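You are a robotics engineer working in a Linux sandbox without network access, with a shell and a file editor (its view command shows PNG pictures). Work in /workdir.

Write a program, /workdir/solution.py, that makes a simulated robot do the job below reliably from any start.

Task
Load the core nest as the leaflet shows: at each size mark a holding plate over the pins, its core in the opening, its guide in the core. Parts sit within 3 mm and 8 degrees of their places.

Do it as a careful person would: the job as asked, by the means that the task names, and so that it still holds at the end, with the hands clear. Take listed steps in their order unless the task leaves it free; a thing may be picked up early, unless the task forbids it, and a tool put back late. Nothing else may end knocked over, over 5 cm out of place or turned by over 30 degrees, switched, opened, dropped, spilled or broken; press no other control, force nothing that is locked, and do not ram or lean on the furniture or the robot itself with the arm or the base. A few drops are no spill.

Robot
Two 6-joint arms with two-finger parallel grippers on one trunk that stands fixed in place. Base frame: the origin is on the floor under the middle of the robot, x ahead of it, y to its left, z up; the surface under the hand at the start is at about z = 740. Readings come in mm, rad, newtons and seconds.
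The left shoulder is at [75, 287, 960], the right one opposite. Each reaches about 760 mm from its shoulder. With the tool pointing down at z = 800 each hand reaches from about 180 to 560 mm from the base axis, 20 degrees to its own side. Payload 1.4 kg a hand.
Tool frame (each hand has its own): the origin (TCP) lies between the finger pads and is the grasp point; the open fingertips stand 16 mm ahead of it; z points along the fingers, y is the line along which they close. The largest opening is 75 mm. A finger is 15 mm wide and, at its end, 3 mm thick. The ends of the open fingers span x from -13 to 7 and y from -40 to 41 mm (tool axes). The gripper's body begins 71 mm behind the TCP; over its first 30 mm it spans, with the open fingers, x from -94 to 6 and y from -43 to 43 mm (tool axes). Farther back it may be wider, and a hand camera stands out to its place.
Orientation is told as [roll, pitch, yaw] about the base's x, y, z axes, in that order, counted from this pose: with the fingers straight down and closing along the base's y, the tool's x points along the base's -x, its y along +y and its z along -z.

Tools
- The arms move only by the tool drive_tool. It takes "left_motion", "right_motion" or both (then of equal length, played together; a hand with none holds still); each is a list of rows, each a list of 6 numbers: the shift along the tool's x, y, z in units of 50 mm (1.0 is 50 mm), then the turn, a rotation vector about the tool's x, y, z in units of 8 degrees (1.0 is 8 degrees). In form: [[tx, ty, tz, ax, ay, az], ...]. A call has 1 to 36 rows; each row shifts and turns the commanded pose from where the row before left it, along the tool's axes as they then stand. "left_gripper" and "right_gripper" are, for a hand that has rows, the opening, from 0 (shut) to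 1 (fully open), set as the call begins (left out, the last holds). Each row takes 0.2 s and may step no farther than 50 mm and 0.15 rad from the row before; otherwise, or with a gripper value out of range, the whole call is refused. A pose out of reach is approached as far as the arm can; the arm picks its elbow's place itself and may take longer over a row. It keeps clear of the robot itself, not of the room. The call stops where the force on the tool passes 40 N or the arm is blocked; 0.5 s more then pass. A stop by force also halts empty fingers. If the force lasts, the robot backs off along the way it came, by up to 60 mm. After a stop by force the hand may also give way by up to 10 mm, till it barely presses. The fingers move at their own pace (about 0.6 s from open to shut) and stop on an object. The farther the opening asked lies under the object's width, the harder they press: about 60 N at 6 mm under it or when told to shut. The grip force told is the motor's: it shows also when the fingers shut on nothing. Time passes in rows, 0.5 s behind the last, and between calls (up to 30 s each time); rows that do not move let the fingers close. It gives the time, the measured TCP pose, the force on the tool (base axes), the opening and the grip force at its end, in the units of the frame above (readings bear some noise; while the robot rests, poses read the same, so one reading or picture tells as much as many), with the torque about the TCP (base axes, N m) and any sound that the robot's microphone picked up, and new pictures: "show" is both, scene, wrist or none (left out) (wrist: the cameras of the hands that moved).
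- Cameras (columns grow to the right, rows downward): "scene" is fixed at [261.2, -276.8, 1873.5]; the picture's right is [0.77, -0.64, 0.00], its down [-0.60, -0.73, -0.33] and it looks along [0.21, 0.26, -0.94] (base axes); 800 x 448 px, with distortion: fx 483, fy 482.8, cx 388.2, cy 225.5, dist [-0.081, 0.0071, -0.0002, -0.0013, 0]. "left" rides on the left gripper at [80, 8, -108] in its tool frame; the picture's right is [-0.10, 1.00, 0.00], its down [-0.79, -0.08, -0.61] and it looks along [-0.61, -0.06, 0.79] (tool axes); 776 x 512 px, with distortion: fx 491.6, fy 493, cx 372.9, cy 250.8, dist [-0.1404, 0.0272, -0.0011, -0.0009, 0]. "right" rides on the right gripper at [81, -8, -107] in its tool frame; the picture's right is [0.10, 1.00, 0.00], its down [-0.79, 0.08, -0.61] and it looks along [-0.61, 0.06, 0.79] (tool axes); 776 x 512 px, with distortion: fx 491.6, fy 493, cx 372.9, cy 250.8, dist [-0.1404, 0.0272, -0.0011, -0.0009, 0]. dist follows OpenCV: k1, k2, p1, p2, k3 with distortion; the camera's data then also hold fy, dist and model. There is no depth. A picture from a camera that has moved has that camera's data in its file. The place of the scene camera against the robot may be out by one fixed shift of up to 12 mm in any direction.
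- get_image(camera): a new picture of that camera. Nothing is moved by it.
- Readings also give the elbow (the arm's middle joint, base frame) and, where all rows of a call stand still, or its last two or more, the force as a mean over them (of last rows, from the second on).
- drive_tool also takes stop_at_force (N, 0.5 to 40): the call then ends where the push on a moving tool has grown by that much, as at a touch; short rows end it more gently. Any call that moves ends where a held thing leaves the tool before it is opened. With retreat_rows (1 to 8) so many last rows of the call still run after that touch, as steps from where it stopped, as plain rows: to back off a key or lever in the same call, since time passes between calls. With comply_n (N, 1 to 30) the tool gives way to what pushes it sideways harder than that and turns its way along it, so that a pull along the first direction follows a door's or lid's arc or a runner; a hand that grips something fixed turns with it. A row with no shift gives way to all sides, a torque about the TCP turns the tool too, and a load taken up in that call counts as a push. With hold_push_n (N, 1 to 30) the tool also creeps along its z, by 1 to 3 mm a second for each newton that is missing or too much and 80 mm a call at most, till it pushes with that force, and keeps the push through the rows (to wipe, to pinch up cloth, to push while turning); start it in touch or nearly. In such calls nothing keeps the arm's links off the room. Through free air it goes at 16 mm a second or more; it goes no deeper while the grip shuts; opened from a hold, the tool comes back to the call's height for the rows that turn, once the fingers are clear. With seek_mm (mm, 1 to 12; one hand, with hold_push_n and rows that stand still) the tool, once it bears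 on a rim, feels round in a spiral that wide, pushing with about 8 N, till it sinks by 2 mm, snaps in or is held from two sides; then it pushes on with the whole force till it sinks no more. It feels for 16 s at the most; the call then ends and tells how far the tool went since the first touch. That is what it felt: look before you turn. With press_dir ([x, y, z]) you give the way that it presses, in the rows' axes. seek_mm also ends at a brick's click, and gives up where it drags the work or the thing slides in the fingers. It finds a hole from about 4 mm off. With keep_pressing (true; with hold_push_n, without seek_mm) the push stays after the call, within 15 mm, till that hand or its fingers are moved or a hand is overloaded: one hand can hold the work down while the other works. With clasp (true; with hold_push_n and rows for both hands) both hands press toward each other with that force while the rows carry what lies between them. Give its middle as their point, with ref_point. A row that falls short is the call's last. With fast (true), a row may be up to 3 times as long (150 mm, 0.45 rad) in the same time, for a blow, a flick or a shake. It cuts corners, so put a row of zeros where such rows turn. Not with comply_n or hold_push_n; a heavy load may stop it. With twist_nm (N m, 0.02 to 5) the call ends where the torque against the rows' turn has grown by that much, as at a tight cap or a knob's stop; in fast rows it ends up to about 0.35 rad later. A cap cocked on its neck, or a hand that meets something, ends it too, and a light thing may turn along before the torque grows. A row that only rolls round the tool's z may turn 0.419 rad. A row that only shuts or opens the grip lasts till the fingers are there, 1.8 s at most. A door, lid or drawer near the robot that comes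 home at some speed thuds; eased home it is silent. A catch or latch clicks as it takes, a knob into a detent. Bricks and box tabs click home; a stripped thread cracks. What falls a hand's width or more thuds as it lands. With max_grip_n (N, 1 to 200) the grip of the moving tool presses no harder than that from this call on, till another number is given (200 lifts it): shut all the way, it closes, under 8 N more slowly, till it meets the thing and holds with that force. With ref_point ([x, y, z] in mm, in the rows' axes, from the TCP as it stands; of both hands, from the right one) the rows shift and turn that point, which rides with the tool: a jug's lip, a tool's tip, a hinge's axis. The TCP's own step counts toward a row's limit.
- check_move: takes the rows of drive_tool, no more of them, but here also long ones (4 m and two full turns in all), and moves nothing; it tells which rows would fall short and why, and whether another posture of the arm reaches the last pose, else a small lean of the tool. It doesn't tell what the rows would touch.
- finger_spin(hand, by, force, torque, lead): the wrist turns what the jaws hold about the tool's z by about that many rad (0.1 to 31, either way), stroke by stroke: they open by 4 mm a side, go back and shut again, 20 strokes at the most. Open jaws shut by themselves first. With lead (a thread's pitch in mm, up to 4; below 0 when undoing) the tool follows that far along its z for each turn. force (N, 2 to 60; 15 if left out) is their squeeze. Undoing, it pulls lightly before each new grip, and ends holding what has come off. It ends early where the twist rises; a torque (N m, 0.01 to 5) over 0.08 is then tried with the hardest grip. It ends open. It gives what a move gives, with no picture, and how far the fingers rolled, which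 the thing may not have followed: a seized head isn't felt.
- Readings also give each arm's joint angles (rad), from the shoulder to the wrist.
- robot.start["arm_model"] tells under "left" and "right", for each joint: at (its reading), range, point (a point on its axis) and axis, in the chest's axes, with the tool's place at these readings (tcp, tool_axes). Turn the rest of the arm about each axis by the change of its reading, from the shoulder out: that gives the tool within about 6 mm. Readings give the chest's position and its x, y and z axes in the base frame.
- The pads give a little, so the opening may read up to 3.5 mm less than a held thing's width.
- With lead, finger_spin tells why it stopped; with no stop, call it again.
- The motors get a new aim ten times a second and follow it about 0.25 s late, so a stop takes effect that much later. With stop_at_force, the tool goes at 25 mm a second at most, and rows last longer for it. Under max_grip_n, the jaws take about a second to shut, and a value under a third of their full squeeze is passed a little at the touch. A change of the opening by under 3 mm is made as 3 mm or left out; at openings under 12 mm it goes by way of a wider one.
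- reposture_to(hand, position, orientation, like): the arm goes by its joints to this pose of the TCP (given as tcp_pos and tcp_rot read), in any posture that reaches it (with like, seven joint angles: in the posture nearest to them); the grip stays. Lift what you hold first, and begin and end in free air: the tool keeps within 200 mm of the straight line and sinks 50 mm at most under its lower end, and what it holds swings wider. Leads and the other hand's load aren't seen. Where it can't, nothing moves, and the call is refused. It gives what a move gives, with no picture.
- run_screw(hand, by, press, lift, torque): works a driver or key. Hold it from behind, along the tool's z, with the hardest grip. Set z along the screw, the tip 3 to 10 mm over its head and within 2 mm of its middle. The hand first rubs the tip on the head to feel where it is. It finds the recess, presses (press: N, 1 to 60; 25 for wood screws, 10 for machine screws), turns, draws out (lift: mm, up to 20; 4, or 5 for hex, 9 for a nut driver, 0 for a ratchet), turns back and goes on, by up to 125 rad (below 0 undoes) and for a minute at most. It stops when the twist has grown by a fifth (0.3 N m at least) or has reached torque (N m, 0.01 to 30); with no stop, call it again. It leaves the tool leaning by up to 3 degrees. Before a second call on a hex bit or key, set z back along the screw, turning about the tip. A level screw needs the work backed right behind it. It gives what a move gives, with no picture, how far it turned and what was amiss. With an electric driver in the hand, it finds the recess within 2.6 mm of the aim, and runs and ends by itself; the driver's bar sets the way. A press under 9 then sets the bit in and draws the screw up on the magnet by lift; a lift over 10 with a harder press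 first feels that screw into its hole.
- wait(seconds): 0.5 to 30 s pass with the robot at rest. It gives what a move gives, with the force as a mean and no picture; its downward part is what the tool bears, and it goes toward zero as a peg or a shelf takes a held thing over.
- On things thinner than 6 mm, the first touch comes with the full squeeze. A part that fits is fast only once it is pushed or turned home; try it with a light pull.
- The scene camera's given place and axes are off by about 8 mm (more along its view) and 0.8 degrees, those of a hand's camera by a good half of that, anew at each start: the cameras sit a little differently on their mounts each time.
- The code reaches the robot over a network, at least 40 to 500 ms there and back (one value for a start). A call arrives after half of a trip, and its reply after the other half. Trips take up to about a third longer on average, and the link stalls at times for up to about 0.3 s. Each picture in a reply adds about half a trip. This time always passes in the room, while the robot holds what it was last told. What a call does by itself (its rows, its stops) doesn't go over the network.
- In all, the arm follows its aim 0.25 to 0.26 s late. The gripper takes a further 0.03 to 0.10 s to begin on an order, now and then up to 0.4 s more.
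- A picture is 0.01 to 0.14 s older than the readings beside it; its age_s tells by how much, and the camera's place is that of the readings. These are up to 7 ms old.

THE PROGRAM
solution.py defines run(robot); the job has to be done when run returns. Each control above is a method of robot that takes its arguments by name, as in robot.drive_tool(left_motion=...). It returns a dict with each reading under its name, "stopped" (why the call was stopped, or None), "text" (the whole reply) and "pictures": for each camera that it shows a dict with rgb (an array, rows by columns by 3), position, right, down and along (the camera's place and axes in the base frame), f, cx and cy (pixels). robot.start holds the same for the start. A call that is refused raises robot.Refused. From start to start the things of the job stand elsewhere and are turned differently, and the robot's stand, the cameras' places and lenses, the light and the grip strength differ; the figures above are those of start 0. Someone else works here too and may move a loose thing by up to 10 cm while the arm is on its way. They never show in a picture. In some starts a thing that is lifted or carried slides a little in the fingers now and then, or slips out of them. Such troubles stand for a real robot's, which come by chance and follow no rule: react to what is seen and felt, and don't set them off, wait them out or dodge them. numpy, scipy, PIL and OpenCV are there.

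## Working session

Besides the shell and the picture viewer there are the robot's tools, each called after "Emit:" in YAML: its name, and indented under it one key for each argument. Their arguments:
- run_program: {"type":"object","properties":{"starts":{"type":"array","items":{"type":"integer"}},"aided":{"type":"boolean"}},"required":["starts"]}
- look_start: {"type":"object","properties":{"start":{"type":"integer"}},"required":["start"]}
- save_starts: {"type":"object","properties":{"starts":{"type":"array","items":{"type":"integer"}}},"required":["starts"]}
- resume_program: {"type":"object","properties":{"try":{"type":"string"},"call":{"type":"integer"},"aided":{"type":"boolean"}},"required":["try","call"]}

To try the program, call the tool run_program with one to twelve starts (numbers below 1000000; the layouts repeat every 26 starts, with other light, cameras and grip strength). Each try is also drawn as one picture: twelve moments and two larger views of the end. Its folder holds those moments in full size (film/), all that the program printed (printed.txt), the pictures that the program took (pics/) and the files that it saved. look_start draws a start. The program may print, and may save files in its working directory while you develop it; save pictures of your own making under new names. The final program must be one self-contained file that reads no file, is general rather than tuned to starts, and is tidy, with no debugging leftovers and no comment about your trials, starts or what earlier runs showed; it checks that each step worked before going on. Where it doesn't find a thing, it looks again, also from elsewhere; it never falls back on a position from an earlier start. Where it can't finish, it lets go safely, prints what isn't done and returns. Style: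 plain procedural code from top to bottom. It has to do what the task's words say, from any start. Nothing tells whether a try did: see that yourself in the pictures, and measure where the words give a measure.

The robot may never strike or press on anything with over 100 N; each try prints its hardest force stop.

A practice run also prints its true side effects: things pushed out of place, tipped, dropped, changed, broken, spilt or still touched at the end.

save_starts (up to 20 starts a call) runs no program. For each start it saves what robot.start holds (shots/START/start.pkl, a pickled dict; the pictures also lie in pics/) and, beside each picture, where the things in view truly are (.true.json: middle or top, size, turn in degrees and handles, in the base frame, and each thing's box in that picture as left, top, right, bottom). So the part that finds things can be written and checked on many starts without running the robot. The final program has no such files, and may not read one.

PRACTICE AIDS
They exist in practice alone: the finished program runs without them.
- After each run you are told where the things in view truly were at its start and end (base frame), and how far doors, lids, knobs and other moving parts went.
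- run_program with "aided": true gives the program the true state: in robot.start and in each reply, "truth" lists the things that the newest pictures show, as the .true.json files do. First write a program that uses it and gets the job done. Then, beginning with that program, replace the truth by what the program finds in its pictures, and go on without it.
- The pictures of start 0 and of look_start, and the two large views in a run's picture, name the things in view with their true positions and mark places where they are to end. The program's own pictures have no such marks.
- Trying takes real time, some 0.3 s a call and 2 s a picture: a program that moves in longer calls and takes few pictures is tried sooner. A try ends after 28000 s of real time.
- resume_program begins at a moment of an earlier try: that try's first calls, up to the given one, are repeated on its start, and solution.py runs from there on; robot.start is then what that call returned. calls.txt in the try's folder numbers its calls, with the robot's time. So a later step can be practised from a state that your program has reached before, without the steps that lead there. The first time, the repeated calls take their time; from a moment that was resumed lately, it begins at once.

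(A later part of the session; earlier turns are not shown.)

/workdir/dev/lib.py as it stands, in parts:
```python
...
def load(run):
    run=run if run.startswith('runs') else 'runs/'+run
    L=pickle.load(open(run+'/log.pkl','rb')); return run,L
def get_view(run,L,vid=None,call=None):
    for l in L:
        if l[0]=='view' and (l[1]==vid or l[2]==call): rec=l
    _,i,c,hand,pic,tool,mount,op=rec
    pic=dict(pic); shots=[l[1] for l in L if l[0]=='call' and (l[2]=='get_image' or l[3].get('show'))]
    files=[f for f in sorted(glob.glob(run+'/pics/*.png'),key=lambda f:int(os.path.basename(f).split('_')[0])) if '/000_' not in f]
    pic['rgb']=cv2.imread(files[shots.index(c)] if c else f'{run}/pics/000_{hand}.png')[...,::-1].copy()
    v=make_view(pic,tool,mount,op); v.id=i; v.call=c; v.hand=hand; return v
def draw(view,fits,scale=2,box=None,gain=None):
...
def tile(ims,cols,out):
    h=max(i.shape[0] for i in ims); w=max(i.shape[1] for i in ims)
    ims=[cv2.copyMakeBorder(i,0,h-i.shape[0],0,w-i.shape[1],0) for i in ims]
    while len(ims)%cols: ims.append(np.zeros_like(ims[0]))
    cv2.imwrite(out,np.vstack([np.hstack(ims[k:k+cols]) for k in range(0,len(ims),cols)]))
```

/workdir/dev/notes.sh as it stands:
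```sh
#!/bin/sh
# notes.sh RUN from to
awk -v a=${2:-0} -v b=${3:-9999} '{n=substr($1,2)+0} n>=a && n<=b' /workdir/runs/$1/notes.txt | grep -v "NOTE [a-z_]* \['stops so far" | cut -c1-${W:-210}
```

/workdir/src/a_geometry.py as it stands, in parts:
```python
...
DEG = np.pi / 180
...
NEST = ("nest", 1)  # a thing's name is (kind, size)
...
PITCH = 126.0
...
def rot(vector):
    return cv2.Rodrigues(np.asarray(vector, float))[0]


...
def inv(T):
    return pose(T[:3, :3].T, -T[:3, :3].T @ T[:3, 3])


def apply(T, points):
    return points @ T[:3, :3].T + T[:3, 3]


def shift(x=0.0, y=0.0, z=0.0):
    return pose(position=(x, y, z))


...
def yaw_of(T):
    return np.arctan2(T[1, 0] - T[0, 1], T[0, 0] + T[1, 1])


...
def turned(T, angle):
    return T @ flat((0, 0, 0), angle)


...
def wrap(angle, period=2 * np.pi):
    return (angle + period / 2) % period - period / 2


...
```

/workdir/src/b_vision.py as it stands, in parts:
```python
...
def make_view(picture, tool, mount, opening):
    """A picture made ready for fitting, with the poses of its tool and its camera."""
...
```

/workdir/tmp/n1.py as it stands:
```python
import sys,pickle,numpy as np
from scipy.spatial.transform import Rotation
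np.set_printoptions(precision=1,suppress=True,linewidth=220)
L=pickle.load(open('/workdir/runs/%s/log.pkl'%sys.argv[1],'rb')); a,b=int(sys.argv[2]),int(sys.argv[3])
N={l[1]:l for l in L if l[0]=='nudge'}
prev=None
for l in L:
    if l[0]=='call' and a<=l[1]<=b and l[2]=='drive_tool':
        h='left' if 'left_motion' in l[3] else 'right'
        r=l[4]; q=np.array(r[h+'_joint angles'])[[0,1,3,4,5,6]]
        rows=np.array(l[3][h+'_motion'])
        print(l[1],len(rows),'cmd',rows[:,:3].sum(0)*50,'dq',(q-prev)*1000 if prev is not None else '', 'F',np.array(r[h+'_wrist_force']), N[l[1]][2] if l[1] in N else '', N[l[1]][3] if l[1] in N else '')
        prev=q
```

```bash
cd /workdir && W=400 dev/notes.sh 026_start128 469 469; python3 tmp/n1.py 026_start128 444 475; cat dev/show.py; python3 dev/show.py 026_start128 2 3 box=230,130,560,400 446 449 475 655 661 664
```

```text
[469 765s]   lowered 18 q 0.65/65 q 0.98/86 base [-0.4  1.9  1.1] end [ 2.9 -0.2 12.9] F [-0.9, -0.5, 12.3]
[469 765s]      path 0.7,-0.4,11 0.2,-0.3,8 1.4,-0.6,7 -0.4,-0.1,3 -0.6,0.7,0 -1.7,0.1,-1 -0.3,0.5,-2 -0.0,-0.7,-2 1.2,-0.4,-2 2.4,-1.9,-2 1.7,-1.6,-4 2.0,-1.2,-4 1.7,-1.6,-4 2.3,-0.8,-5 2.0,-1.2,-5 2.0,-1.1,-5 2.7,0.0,-6 2.9,-0.2,-7
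447 6 cmd [ 4.9 -0.4  3.3] dq  F [-5.1  2.3 -0.6]  
450 5 cmd [ 1.1 -0.1 12. ] dq [ -4.   7.  23. -23. -10. -11.] F [-2.2  0.4  0.6]  
451 5 cmd [ -2.5   3.9 -19.9] dq [  4.  -5. -14.   2.   7.  12.] F [ 0.2  0.9 -0.5]  
452 1 cmd [-0.1 -0.5  2.5] dq [  0.  -5.  12. -10.   0.   2.] F [ 4.7 -2.2 -0.8] [ 0.7 -0.4 30.6] [0.4 0.2 0.1]
453 1 cmd [ 0.1 -0.5  2.5] dq [  0.   0.  12. -11.   0.   0.] F [ 5.3 -2.4  0.3] [ 0.2 -0.3 27.8] [0.3 0.2 0.1]
454 1 cmd [ 0.2 -0.2  2.5] dq [ 0.  0.  3. -7.  0.  0.] F [ 4.  -0.9  0.4] [ 1.4 -0.6 27.1] [0.6 0.2 0.1]
455 1 cmd [ 0.  -0.9  2.5] dq [  1.  -4.  20. -14.   0.   0.] F [ 4.9 -1.6 -0.2] [-0.4 -0.1 23.4] [0.4 0.2 0.1]
456 1 cmd [0.3 0.2 2.5] dq [ -1.  -2.  15. -14.   0.   0.] F [ 4.3 -2.5 -0.4] [-0.6  0.7 20.4] [0.3 0.2 0.2]
457 1 cmd [-0.1  0.5  2.5] dq [  1.  -7.  20. -14.   0.  -3.] F [ 6.4 -3.5 -0.5] [-1.7  0.1 18.5] [ 0.5  0.2 -0.1]
458 1 cmd [0.6 0.9 2.5] dq [-1.  2.  0. -5.  0.  0.] F [-2.2  1.5 -0.8] [-0.3  0.5 18. ] [ 0.7  0.2 -0. ]
459 1 cmd [-0.1  0.3  2.5] dq [ 1.  0.  0. -2.  0.  1.] F [ 1.  -0.6 -0.5] [-0.  -0.7 18. ] [ 0.9  0.2 -0.1]
460 1 cmd [ 0.5 -0.2  2.5] dq [-1.  0. -4. -2. -2.  0.] F [-6.5  3.7 -0.4] [ 1.2 -0.4 18.4] [1.  0.1 0. ]
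461 1 cmd [ 0.  -0.8  2.5] dq [  1.   0.   5. -10.   2.   0.] F [ 1.4 -1.5 -0.6] [ 2.4 -1.9 17.5] [ 1.4  0.2 -0.1]
462 1 cmd [ 0.4 -1.8  2.5] dq [  0.  -7.  21. -16.   0.   0.] F [ 4.5 -2.3  3. ] [ 1.7 -1.6 15.7] [ 1.6  0.3 -0. ]
463 1 cmd [ 0.5 -1.4  2.5] dq [  0.  -7.  12. -12.   2.   0.] F [ 4.8 -2.1  3.2] [ 2.  -1.2 15.7] [ 1.9  0.4 -0. ]
464 1 cmd [ 0.1 -1.4  2.5] dq [  0.  -7.  16. -12.   0.   0.] F [ 3.8 -2.7  4.3] [ 1.7 -1.6 15.5] [ 2.2  0.4 -0. ]
465 1 cmd [ 0.4 -1.5  2.5] dq [  0.  -9.  16. -14.   1.   0.] F [ 3.7 -2.1  4.4] [ 2.3 -0.8 15.1] [ 2.4  0.5 -0.1]
466 1 cmd [-0.1 -1.5  2.5] dq [  0. -12.  26. -21.   0.   0.] F [ 4.1 -3.2  5.5] [ 2.  -1.2 15.1] [ 3.   0.5 -0.1]
467 1 cmd [ 0.1 -1.5  2.2] dq [  2.  -7.  12. -10.   2.   0.] F [ 3.2 -2.   5.5] [ 2.  -1.1 15. ] [ 3.3  0.6 -0.1]
468 7 cmd [ 0.7 -0.6 14. ] dq [ -2. -10.  23. -21.   5.   0.] F [ 0.3 -0.6  9.4] [ 2.7  0.  13.8] [ 3.8  0.9 -0. ]
469 6 cmd [ 0.6 -0.7 12. ] dq [  7.  -7.  21. -23.  14.   7.] F [-0.9 -0.5 12.3] [ 2.9 -0.2 12.9] [ 4.1  1.7 -0. ]
470 5 cmd [ -1.8   9.3 -37.5] dq [ 2. -7.  2.  0.  4.  2.] F [ 1.6 -1.5  2.5]  
471 3 cmd [0. 0. 0.] dq [ 2.  0. 10. -7.  1.  0.] F [ 1.  -1.1  0.6]  
472 11 cmd [ -3.8   3.3 -51.8] dq [  -2.  -37. -106.  146.    0.    0.] F [ 1.2 -0.7 -1.3]  
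# show.py run scale cols [box=l,t,r,b] calls...
exec(open('/workdir/dev/lib.py').read())
run,L=load(sys.argv[1]); sc=int(sys.argv[2]); cols=int(sys.argv[3]); A=sys.argv[4:]; box=None; raw=False
if A[0].startswith('box='): box=[int(x) for x in A.pop(0)[4:].split(',')]
if A[0]=='raw': raw=A.pop(0)
ims=[]
for c in A:
    v=get_view(run,L,call=int(c)); ims.append(draw(v,[] if raw else last_fits(L,v.id,.3),sc,box))
tile(ims,cols,'tmp/a.png')
```

```bash
cd /workdir && cat > tmp/e1.py <<'E'
import glob,re,numpy as np
rows=[]
for f in sorted(glob.glob('/workdir/runs/02[0-9]_*/notes.txt')):
    L=open(f).read().split('\n')
    for i,l in enumerate(L):
        m=re.search(r' lowered (\d+) .* end \[(.*?)\] F \[(.*)\]',l)
        if m:
            nxt=[x for x in L[i+1:i+8] if 'SEATED' in x or 'mishap' in x][:1]
            e=np.array(m.group(2).split(),float)
            rows.append((e[2],e,int(m.group(1)),f.split('/')[3],m.group(3),nxt[0][:70] if nxt else ''))
rows.sort(key=lambda r:-r[0])
for r in rows[:22]: print(r[1:])
print(len(rows))
for r in rows:
    if 'NOT' in r[5]: print('NS',r[1:])
E
python3 tmp/e1.py
```

```text
(array([ 2.9, -0.2, 12.9]), 18, '026_start128', '-0.9, -0.5, 12.3', "[475 773s] NOT SEATED ('guide', 0) [-0.7 -2.8 -3.6] tilt 0.2 q 0.33/73")
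(array([-0.3, -0.1,  9.3]), 18, '021_start47', '-6.4, 4.1, 6.7', "[120 225s] SEATED ('plate', 1) [-0.7 -1.2  1.5] tilt 0.2 q 0.85/138 q ")
(array([-0.6,  0.8,  4.6]), 10, '021_start47', '2.1, -0.3, 6.7', "[372 942s] SEATED ('core', 2) [ 0.1 -0.1  0.4] tilt 0.2 q 0.99/117 q 0")
(array([0.5, 1.3, 4. ]), 6, '020_start43', '2.9, 2.7, 4.0', "[172 302s] NOT SEATED ('plate', 1) [-1.9  0.6  2.5] tilt 4.6 q 0.78/14")
(array([-0.6,  2.1,  3.2]), 8, '025_start80', '-1.6, -0.6, 10.4', "[249 404s] SEATED ('plate', 2) [0.5 0.4 0.7] tilt 0.1 q 0.85/132 q 0.6")
(array([-0.2,  2.2,  3. ]), 11, '023_start56', '2.5, -1.0, 5.8', "[74 148s] SEATED ('plate', 0) [0.5 0.6 0.3] tilt 0.5 q 0.87/123 q 0.73")
(array([-0.8,  0.6,  3. ]), 11, '025_start80', '0.6, -0.1, 6.4', "[189 297s] SEATED ('plate', 1) [-1.9 -0.9  3.5] tilt 0.9 q 0.85/135 q ")
(array([-0.9,  1.6,  2.9]), 6, '021_start39', '-3.0, -2.0, 7.7', "[198 323s] SEATED ('plate', 2) [-1.7 -0.8  3.9] tilt 1.2 q 0.83/138 q ")
(array([-0.6,  1.6,  2.3]), 9, '026_start137', '-2.9, -0.2, 7.9', "[254 458s] SEATED ('plate', 2) [-2.2 -0.7  3.6] tilt 1.0 q 0.88/126 q ")
(array([-0.7,  1.6,  2.1]), 6, '020_start28', '0.2, 0.1, 6.0', "[114 231s] SEATED ('plate', 1) [-1.5 -0.5  3. ] tilt 0.5 q 0.81/144 q ")
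(array([-0.7,  0.9,  2. ]), 20, '021_start47', '1.4, -0.9, 5.7', "[83 169s] SEATED ('plate', 0) [-0.7 -0.1  1.7] tilt 0.1 q 0.87/131 q 0")
(array([-0.7,  1.7,  1.9]), 6, '023_start63', '-4.8, -1.8, 7.9', "[359 578s] SEATED ('plate', 2) [-1.9 -0.8  3.8] tilt 1.0 q 0.85/141 q ")
(array([-0.7,  0.2,  1.9]), 7, '025_start88', '-3.6, 0.8, -1.8', "[271 492s] SEATED ('core', 0) [ 0.2 -0.3  0.4] tilt 0.3 q 1.00/116 q 0")
(array([-0.3,  0.1,  1.9]), 15, '025_start97', '-0.1, -0.4, 1.7', "[190 315s] SEATED ('plate', 1) [-2.3 -0.9  3.6] tilt 0.9 q 0.86/126 q ")
(array([-0.6, -0.5,  1.9]), 9, '025_start97', '-1.2, -0.1, -1.0', "[372 607s] SEATED ('core', 0) [-0.4 -0.8  0.3] tilt 0.1 q 1.00/116 q 0")
(array([0.3, 0.3, 1.8]), 6, '020_start26', '0.5, -0.5, -1.1', "[141 268s] SEATED ('plate', 2) [-0.3 -0.1  0.4] tilt 0.6 q 0.85/149 q ")
(array([-0.5, -0.1,  1.8]), 5, '021_start33', '0.0, -0.6, -2.8', "[259 467s] SEATED ('core', 1) [-0.2 -0.5  0.4] tilt 0.2 q 1.00/116 q 0")
(array([-0.3, -0.3,  1.8]), 4, '023_start63', '-2.0, -0.3, -4.2', "[496 814s] SEATED ('core', 2) [-0.2  0.4  0.2] tilt 0.0 q 1.00/116 q 0")
(array([-0.1,  1. ,  1.8]), 14, '026_start126', '-2.1, 1.2, 4.5', "[109 201s] SEATED ('plate', 0) [-0.8 -0.2  2.8] tilt 0.6 q 0.85/139 q ")
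(array([-0.1, -1.1,  1.8]), 9, '026_start143', '0.4, -0.4, 4.9', "[430 660s] SEATED ('guide', 0) [-0.3  0.2 -0. ] tilt 0.2 q 0.86/74 q 0")
(array([-0.4,  0.1,  1.7]), 6, '021_start31', '-0.9, -0.4, -1.2', "[244 506s] SEATED ('core', 1) [ 0.4 -0.7  0.2] tilt 0.1 q 1.00/116 q 0")
(array([0. , 0.4, 1.7]), 5, '021_start43', '2.7, -0.2, -0.3', "[85 172s] SEATED ('plate', 0) [ 1.3  0.4 -0.6] tilt 1.1 q 0.90/118 q 0")
435
NS (array([ 2.9, -0.2, 12.9]), 18, '026_start128', '-0.9, -0.5, 12.3', "[475 773s] NOT SEATED ('guide', 0) [-0.7 -2.8 -3.6] tilt 0.2 q 0.33/73")
NS (array([0.5, 1.3, 4. ]), 6, '020_start43', '2.9, 2.7, 4.0', "[172 302s] NOT SEATED ('plate', 1) [-1.9  0.6  2.5] tilt 4.6 q 0.78/14")
NS (array([-1.4,  0.8,  0.2]), 7, '023_start69', '0.3, -1.3, -0.5', "[105 197s] NOT SEATED ('plate', 1) [22.8 -5.4 -1.2] tilt 1.0 q 0.21/12")
```

View /workdir/tmp/a.png

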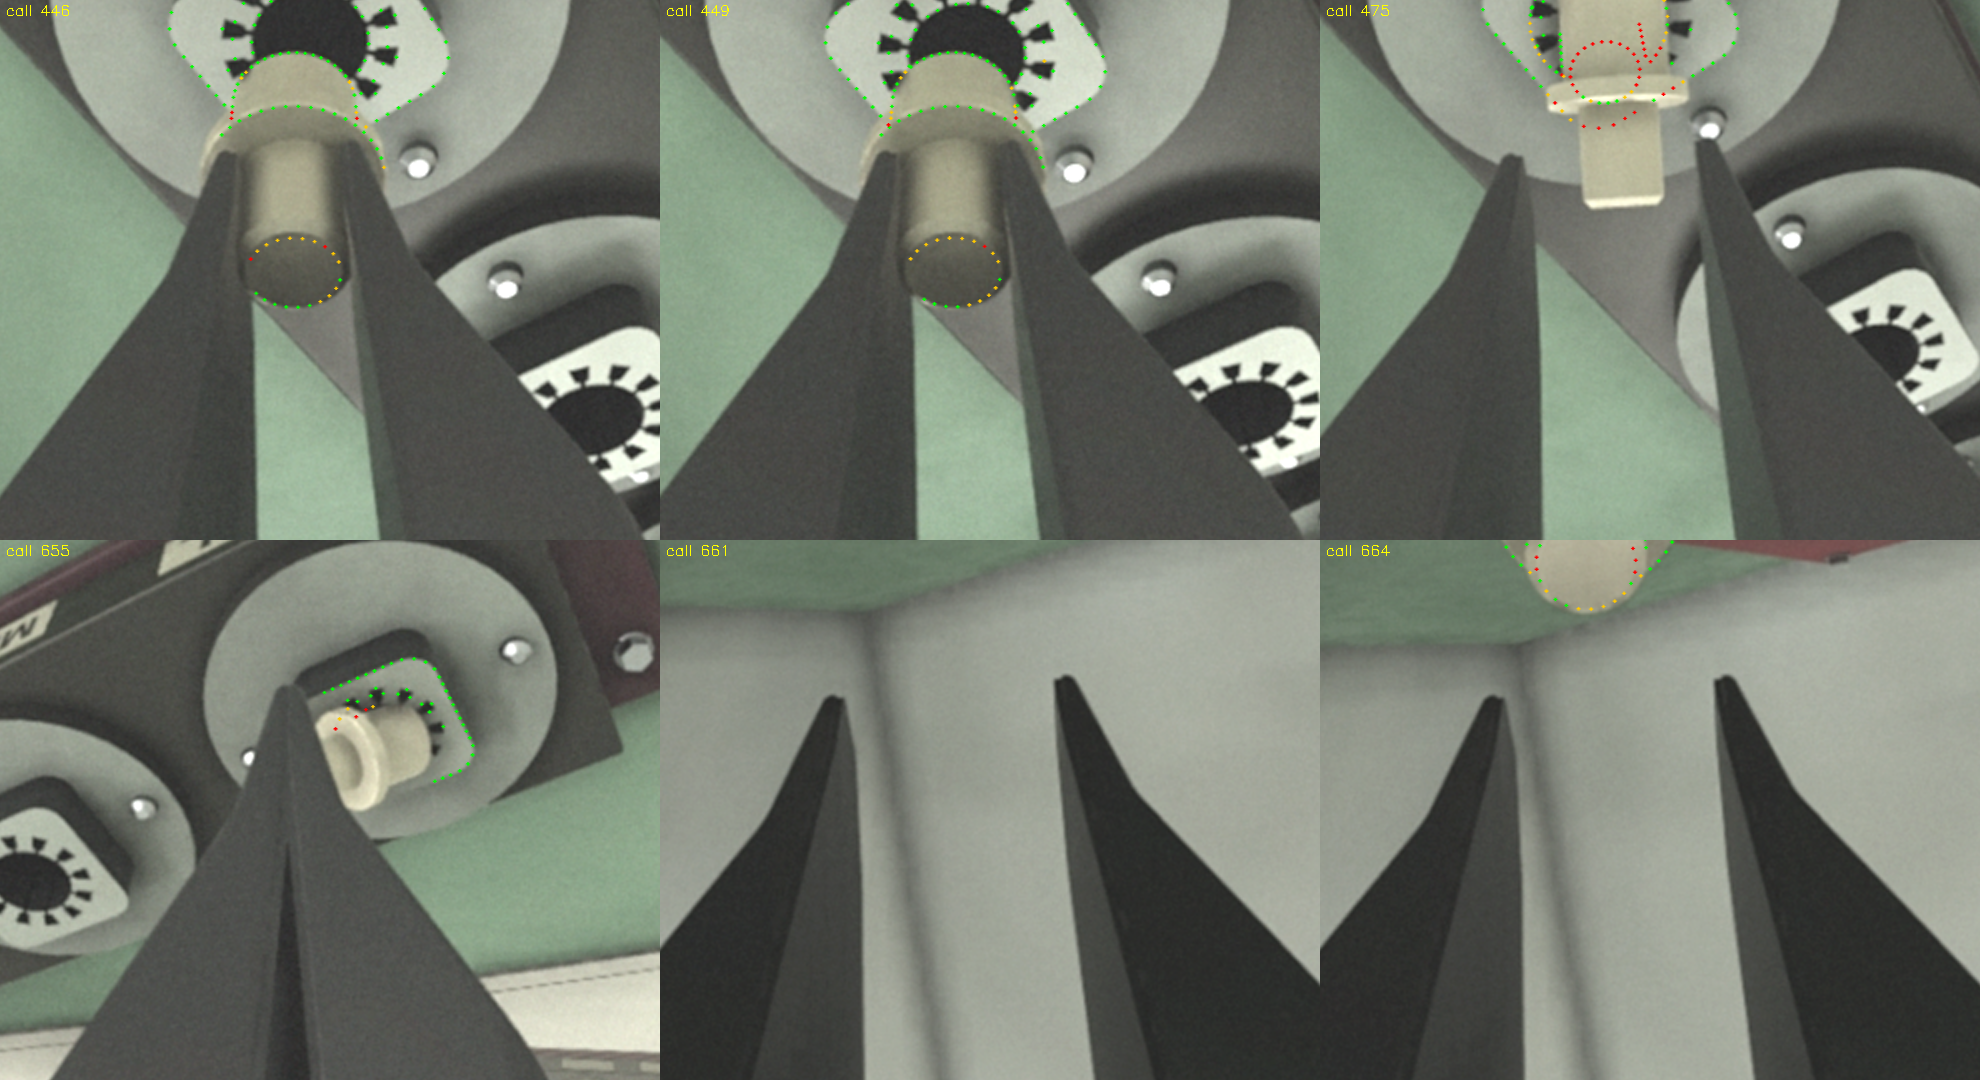

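```bash
cd /workdir && python3 - <<'E'
exec(open('/workdir/dev/lib.py').read())
run,L=load('026_start129')
for l in L:
    if l[0]=='view' and 120<l[2]<315:
        F=[f for f in L if f[0]=='fit' and f[1]==l[1]]
        print(l[2],l[3],' | '.join('%s %s yaw %.1f rv %s q%.2f/%d'%(f[2][0],f[7][:3,3],yaw_of(f[7])/DEG,(f[7][:2,2]/DEG),f[8],f[9]) for f in F))
E
```

```text
124 left plate [491.6 422.9 788.8] yaw 57.9 rv [ 0.6 -0.4] q0.86/128
128 left plate [500.  -42.6 824.1] yaw -92.1 rv [-0.2  0.2] q0.67/129 | nest [498.2 -44.3 782.4] yaw -92.7 rv [-0.5  0.9] q0.57/74
132 left plate [498.7 -45.4 810.7] yaw -93.0 rv [-0.6  1.1] q0.78/129 | nest [498.2 -44.4 783.5] yaw -92.6 rv [-0.4  1. ] q0.63/78
158 left plate [499.4 -44.1 822.3] yaw -92.8 rv [-2.6  0.5] q0.69/129 | nest [500.2 -42.  783.7] yaw -92.3 rv [-0.2  1. ] q0.50/74
161 left plate [498.4 -43.  816.2] yaw -92.4 rv [-0.2  0.8] q0.69/129 | nest [499.5 -42.1 782.2] yaw -92.3 rv [-0.4  1. ] q0.58/77
185 left plate [499.5 -42.4 819.3] yaw -93.0 rv [0.2 0.7] q0.68/129 | nest [499.2 -43.2 783.5] yaw -92.4 rv [-0.5  1. ] q0.54/80
188 left plate [501.1 -44.8 816.8] yaw -92.5 rv [-1.   1.4] q0.67/129 | nest [498.3 -44.2 783.4] yaw -92.5 rv [-0.5  1. ] q0.61/69
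212 left plate [498.7 -45.4 822.7] yaw -93.0 rv [0.5 0.7] q0.64/129 | plate [498.7 -45.4 822.7] yaw -93.0 rv [0.5 0.7] q0.64/129 | nest [498.  -44.7 783.4] yaw -92.6 rv [-0.8  1.1] q0.51/78
215 left plate [499.5 -46.2 816.7] yaw -92.9 rv [-1.1  1.4] q0.67/129 | nest [498.5 -44.2 783.6] yaw -92.6 rv [-0.5  1. ] q0.58/74
239 left plate [498.1 -44.  818.7] yaw -93.1 rv [0.7 0.8] q0.71/129 | nest [498.4 -44.4 783.7] yaw -92.6 rv [-0.3  1. ] q0.55/78
242 left plate [500.2 -45.7 815.7] yaw -92.8 rv [-0.4  1.3] q0.68/130 | nest [498.5 -44.4 783.4] yaw -92.6 rv [-0.5  1. ] q0.59/73
267 left plate [365.1 111.3 758.7] yaw -32.3 rv [ 1.2 -0.6] q0.88/129
274 left plate [366.6 109.7 741. ] yaw -32.7 rv [0. 0.] q0.97/134 | plate [366.6 109.7 741. ] yaw 57.3 rv [0.  0.1] q0.83/138
279 right plate [368.5 112.2 742.6] yaw 147.6 rv [ 0.4 -0.5] q0.96/122 | plate [368.5 112.3 742.6] yaw -122.4 rv [ 0.5 -0.6] q0.81/131
283 right plate [369.2 111.9 743.4] yaw 147.6 rv [ 0.3 -0.4] q0.88/124 | plate [369.2 111.9 743.4] yaw -122.4 rv [ 0.4 -0.4] q0.74/134
289 right plate [368.  109.6 763. ] yaw 147.6 rv [ 1.  -0.5] q0.84/120
292 right plate [498.4 -41.1 823.8] yaw 88.1 rv [ 0.1 -0.1] q0.82/120 | nest [501.2 -43.4 784.1] yaw -92.5 rv [ 0.4 -0. ] q0.75/60
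296 right plate [501.1 -43.9 813.7] yaw 87.4 rv [ 0.7 -0.2] q0.87/120 | nest [501.  -43.4 784.1] yaw -92.3 rv [ 0.2 -0. ] q0.77/56
313 right nest [500.3 -42.2 783.4] yaw -92.2 rv [ 0.5 -0.1] q0.65/101 | plate [500.6 -42.5 784.5] yaw -92.1 rv [-0.  -0.3] q0.89/123
```

```bash
cd /workdir && python3 dev/show.py 026_start129 2 1 132 188
```

```text
(no output)
```

View /workdir/tmp/a.png

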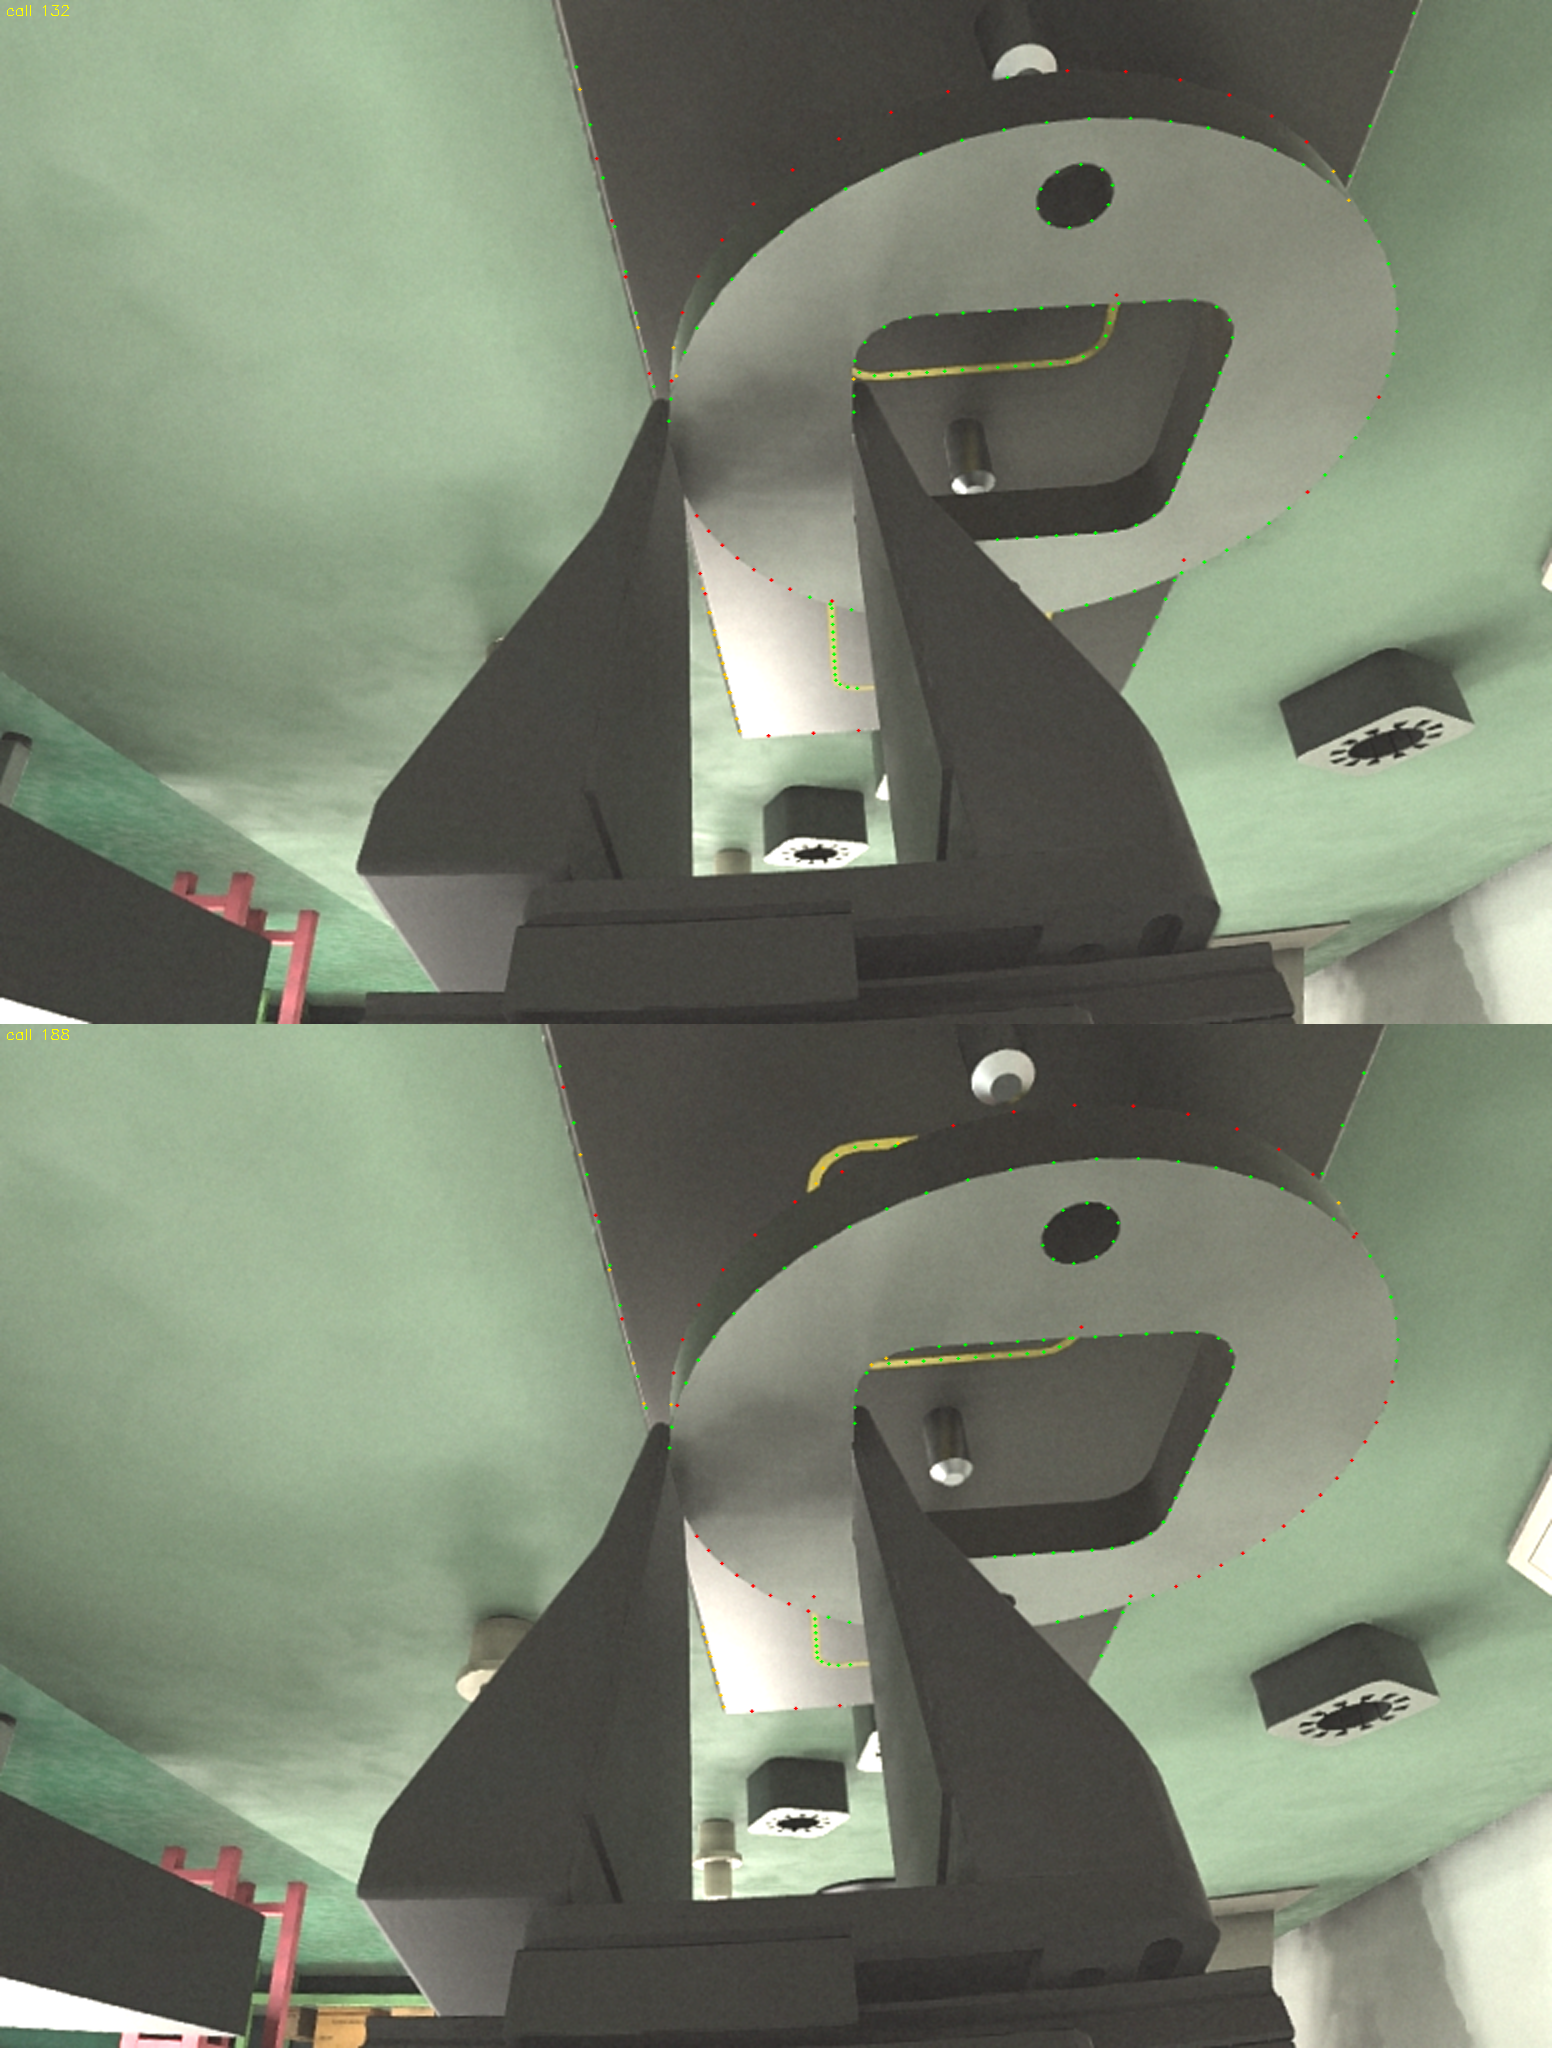

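```bash
cd /workdir && cat > tmp/p1.py <<'E'
# gather plate insertions: last view before a successful lowering, and the outcome
exec(open('/workdir/dev/lib.py').read())
import re
out=[]
for d in sorted(glob.glob('runs/02[1356]_*')):
    if not os.path.exists(d+'/log.pkl'): continue
    run,L=load(d); notes=open(d+'/notes.txt').read().split('\n')
    views=[l for l in L if l[0]=='view']; N=[l for l in L if l[0]=='nudge']
    for i,l in enumerate(notes):
        m=re.search(r'^\[(\d+) .*( lowered|NOT LOWERED) (\d+) .* end \[(.*?)\] F',l)
        if not m: continue
        c=int(m.group(1)); v=[x for x in views if x[2]<c][-1]
        F={f[2]:f for f in L if f[0]=='fit' and f[1]==v[1]}
        if NEST not in F: continue
        name=[n for n in F if n[0]=='plate'][0]
        n=[x for x in N if v[2]<x[1]<=c]
        view=get_view(run,L,vid=v[1]); pic=view.picture
        after=[x for x in views if x[2]>c][:1]
        rec=dict(run=d,call=v[2],hand=v[3],name=name,ok='NOT' not in m.group(2),end=np.array(m.group(4).split(),float),path=np.array([x[2] for x in n]),nest=F[NEST],plate=F[name],pic=pic,tool=v[5],mount=v[6],op=v[7])
        if rec['ok'] and after:
            a=after[0]; G={f[2]:f for f in L if f[0]=='fit' and f[1]==a[1]}
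            if NEST in G and name in G: rec['after']=dict(call=a[2],pic=get_view(run,L,vid=a[1]).picture,tool=a[5],mount=a[6],op=a[7],nest=G[NEST],plate=G[name])
        out.append(rec)
pickle.dump(out,open('tmp/plates.pkl','wb')); print(len(out))
E
OMP_NUM_THREADS=1 python3 tmp/p1.py; cat > tmp/p2.py <<'E'
exec(open('/workdir/dev/lib.py').read())
R=pickle.load(open('tmp/plates.pkl','rb'))
G={}
for r in R:
    cam=r['tool']@r['mount']; ray=r['plate'][7][:3,3]-cam[:3,3]; a=np.arctan2(ray[1],ray[0]); A=rot([0,0,-a]); lean=round(np.arccos(-r['tool'][2,2])/DEG/8)*8
    key=(r['hand'],r['name'][1],lean,round(a/DEG/45)*45)
    g=G.setdefault(key,dict(n=0,bad=0,e=[],s=[]))
    g['n']+=1; g['bad']+=not r['ok']
    if r['ok']:
        P=r['path']; inn=P[(P[:,2]<10)]
        g['e'].append(np.r_[(A@inn[0])[:2] if len(inn) else (0,0),A@r['end']])
    if 'after' in r:
        n,p=r['after']['nest'][7],r['after']['plate'][7]; g['s'].append(A@(p[:3,3]-apply(n,np.array([(r['name'][1]-1)*PITCH,0,0]))))
for k in sorted(G):
    g=G[k]; print(k,g['n'],g['bad'],'in/end',np.mean(g['e'],0) if g['e'] else '',np.std(g['e'],0) if g['e'] else '','after',np.mean(g['s'],0) if g['s'] else '',np.std(g['s'],0) if g['s'] else '')
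E
python3 tmp/p2.py
```

```text
163
('left', 0, 0, -90) 33 1 in/end [-0.6  0.2 -0.5  0.5  0.2] [0.6 0.5 0.5 0.5 0.8] after [0.4 0.  0.7] [0.9 0.3 1. ]
('left', 0, 0, -45) 7 1 in/end [-0.6 -0.  -0.8  0.4  1. ] [0.5 0.4 0.7 0.4 1.4] after [0.4 0.2 0.7] [1.  0.1 1.6]
('left', 0, 0, 45) 2 0 in/end [-0.1  0.5 -0.2 -0.1  0.1] [0.1 0.  0.  0.  0.1] after [ 1.8 -0.7 -1.7] [2.2 0.1 3. ]
('left', 0, 8, -90) 2 0 in/end [-0.7 -0.1 -0.4  0.1  0.1] [0.  0.3 0.4 0.1 0.3] after [-0.2  0.3  0.7] [0.5 0.2 0.6]
('left', 0, 16, -90) 5 2 in/end [-0.8  0.3 -0.6  0.4  0.7] [0.4 0.1 0.6 0.4 0.7] after [-2.9  0.4  3. ] [0.8 0.  0.2]
('left', 0, 24, 0) 1 0 in/end [-0.2 -0.2 -0.1 -0.4  1. ] [0. 0. 0. 0. 0.] after [-0.9 -0.4  1.4] [0. 0. 0.]
('left', 0, 32, -90) 2 2 in/end   after  
('left', 1, 0, -90) 1 0 in/end [-0.2  0.4 -0.3  0.4  0.4] [0. 0. 0. 0. 0.] after [0.4 0.1 0.6] [0. 0. 0.]
('left', 1, 8, 0) 1 0 in/end [-0.6  0.7 -0.4  0.4  1.2] [0. 0. 0. 0. 0.] after [-0.7 -0.3  1.6] [0. 0. 0.]
('left', 1, 16, -90) 10 5 in/end [-0.9 -0.3 -0.7 -0.   0. ] [0.7 0.4 0.8 0.5 1. ] after [-0.3  0.1  1. ] [1.  0.4 0.9]
('left', 1, 16, -45) 7 0 in/end [-0.9  0.2 -0.7 -0.1  1. ] [0.4 0.3 0.3 0.4 0.3] after [-0.6 -0.1  1.3] [0.2 0.2 0. ]
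('left', 1, 16, 0) 1 0 in/end [-0.6  0.5  0.   0.8  0.6] [0. 0. 0. 0. 0.] after [-0.9 -0.5  1.6] [0. 0. 0.]
('left', 1, 24, -90) 2 0 in/end [-0.8  0.1 -0.6 -0.2  0.2] [0.9 0.2 0.5 0.9 0. ] after [10.5 -5.  -0.2] [10.5  5.4  0.6]
('left', 1, 24, -45) 4 0 in/end [-1.3 -0.1 -1.  -0.4  0.3] [0.5 0.2 0.5 0.4 0.6] after [-0.6 -0.   1.3] [0.1 0.2 0.1]
('left', 1, 24, 0) 7 0 in/end [-0.9 -0.1 -0.8 -0.4  2.1] [0.4 0.2 0.4 0.3 3. ] after [-0.8 -0.1  1.3] [0.3 0.2 0.1]
('left', 2, 8, -90) 2 1 in/end [-0.1  0.2 -0.1  0.   0.3] [0. 0. 0. 0. 0.] after [-2.   0.4  2. ] [0. 0. 0.]
('right', 0, 16, 90) 2 0 in/end [-0.7 -0.4 -0.7 -0.5  0. ] [0.2 0.1 0.3 0.  0.6] after [-0.1 -0.3  1. ] [0.  0.1 0. ]
('right', 1, 0, -45) 3 0 in/end [-0.4 -0.4 -0.3 -0.1  2.2] [0.4 0.2 0.5 0.3 0.6] after [-2.4  0.6  3.6] [0.2 0.3 0. ]
('right', 1, 0, 45) 7 0 in/end [-0.1 -0.1  0.1 -0.2 -0.1] [0.5 0.3 0.5 0.4 1.1] after [ 0.8 -0.4 -0.5] [1.2 0.2 1.9]
('right', 1, 0, 90) 6 0 in/end [ 0.   0.2  0.1 -0.2  0.5] [0.5 0.3 0.3 0.4 0.5] after [ 0.4 -0.3  0.4] [0.6 0.2 0.8]
('right', 1, 8, 90) 4 0 in/end [-0.3  0.3 -0.4  0.3  0.6] [0.2 0.3 0.4 0.3 0.7] after [-0.4 -0.2  1. ] [0.2 0.3 0. ]
('right', 2, 0, -45) 9 5 in/end [-1.  -0.2 -1.5  0.3  2.1] [0.6 0.1 0.7 0.2 0.8] after [-1.   0.1  2.3] [1.3 0.3 1.4]
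('right', 2, 0, 45) 25 0 in/end [ 0.   0.1  0.1 -0.2 -0.1] [0.5 0.4 0.6 0.4 1.2] after [ 0.7 -0.4 -0.4] [0.9 0.2 1.4]
('right', 2, 0, 90) 16 0 in/end [-0.2  0.2  0.1  0.1  0. ] [0.6 0.4 0.6 0.4 0.9] after [ 0.6 -0.5 -0.1] [0.9 0.2 1.3]
('right', 2, 8, -45) 4 2 in/end [-1.1 -0.3 -1.9  0.2  2.2] [0.  0.1 0.  0.1 0.7] after [-2.2  0.4  3.9] [0.3 0.3 0.1]
```

```bash
cd /workdir && cat > tmp/p3.py <<'E'
exec(open('/workdir/dev/lib.py').read())
R=pickle.load(open('tmp/plates.pkl','rb'))
def V(r): 
    v=make_view(r['pic'],r['tool'],r['mount'],r['op']); v.call=r['call']; return v
if __name__=='__main__':
    ims=[]
    for r in R:
        if 'after' in r:
            a=r['after']; n,p=a['nest'][7],a['plate'][7]; g=p[:3,3]-apply(n,np.array([(r['name'][1]-1)*PITCH,0,0]))
            if g[2]>3 and len(ims)<12:
                print(r['run'],a['call'],r['name'],g,'eye',apply(inv(n),(a['tool']@a['mount'])[:3,3]))
                T=p.copy()
                if abs(wrap(yaw_of(p)-yaw_of(n)))>1.5: T=turned(T,np.pi)
                T=T@shift(-(r['name'][1]-1)*PITCH)
                ims.append(draw(V(a),[(NEST,T,a['nest'][4],1)],2))
    tile([ims[0],ims[5]],1,'tmp/a.png')
E
python3 tmp/p3.py
```

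```text
runs/021_start39 198 ('plate', 2) [-0.9  1.7  3.9] eye [ 57.3 -41.1 172.1]
runs/021_start41 284 ('plate', 2) [-0.7  2.5  3.8] eye [ 52.3 -48.1 193.5]
runs/023_start63 359 ('plate', 2) [-0.8  1.9  3.8] eye [ 52.7 -40.7 181.1]
runs/025_start63 124 ('plate', 0) [-0.7  3.9  3.2] eye [-241.4  -35.8  161.5]
runs/025_start80 189 ('plate', 1) [-0.8  1.9  3.5] eye [-75.8 -49.4 174.2]
runs/025_start97 190 ('plate', 1) [-0.8  2.4  3.6] eye [-71.8 -54.8 164.3]
runs/026_start129 111 ('plate', 0) [-0.5  1.2  3.4] eye [-207.2  -38.1  179.7]
runs/026_start137 165 ('plate', 1) [-0.7  2.7  3.6] eye [-76.4 -48.6 169.4]
runs/026_start137 254 ('plate', 2) [-0.9  2.2  3.6] eye [ 53.6 -49.1 169. ]
```

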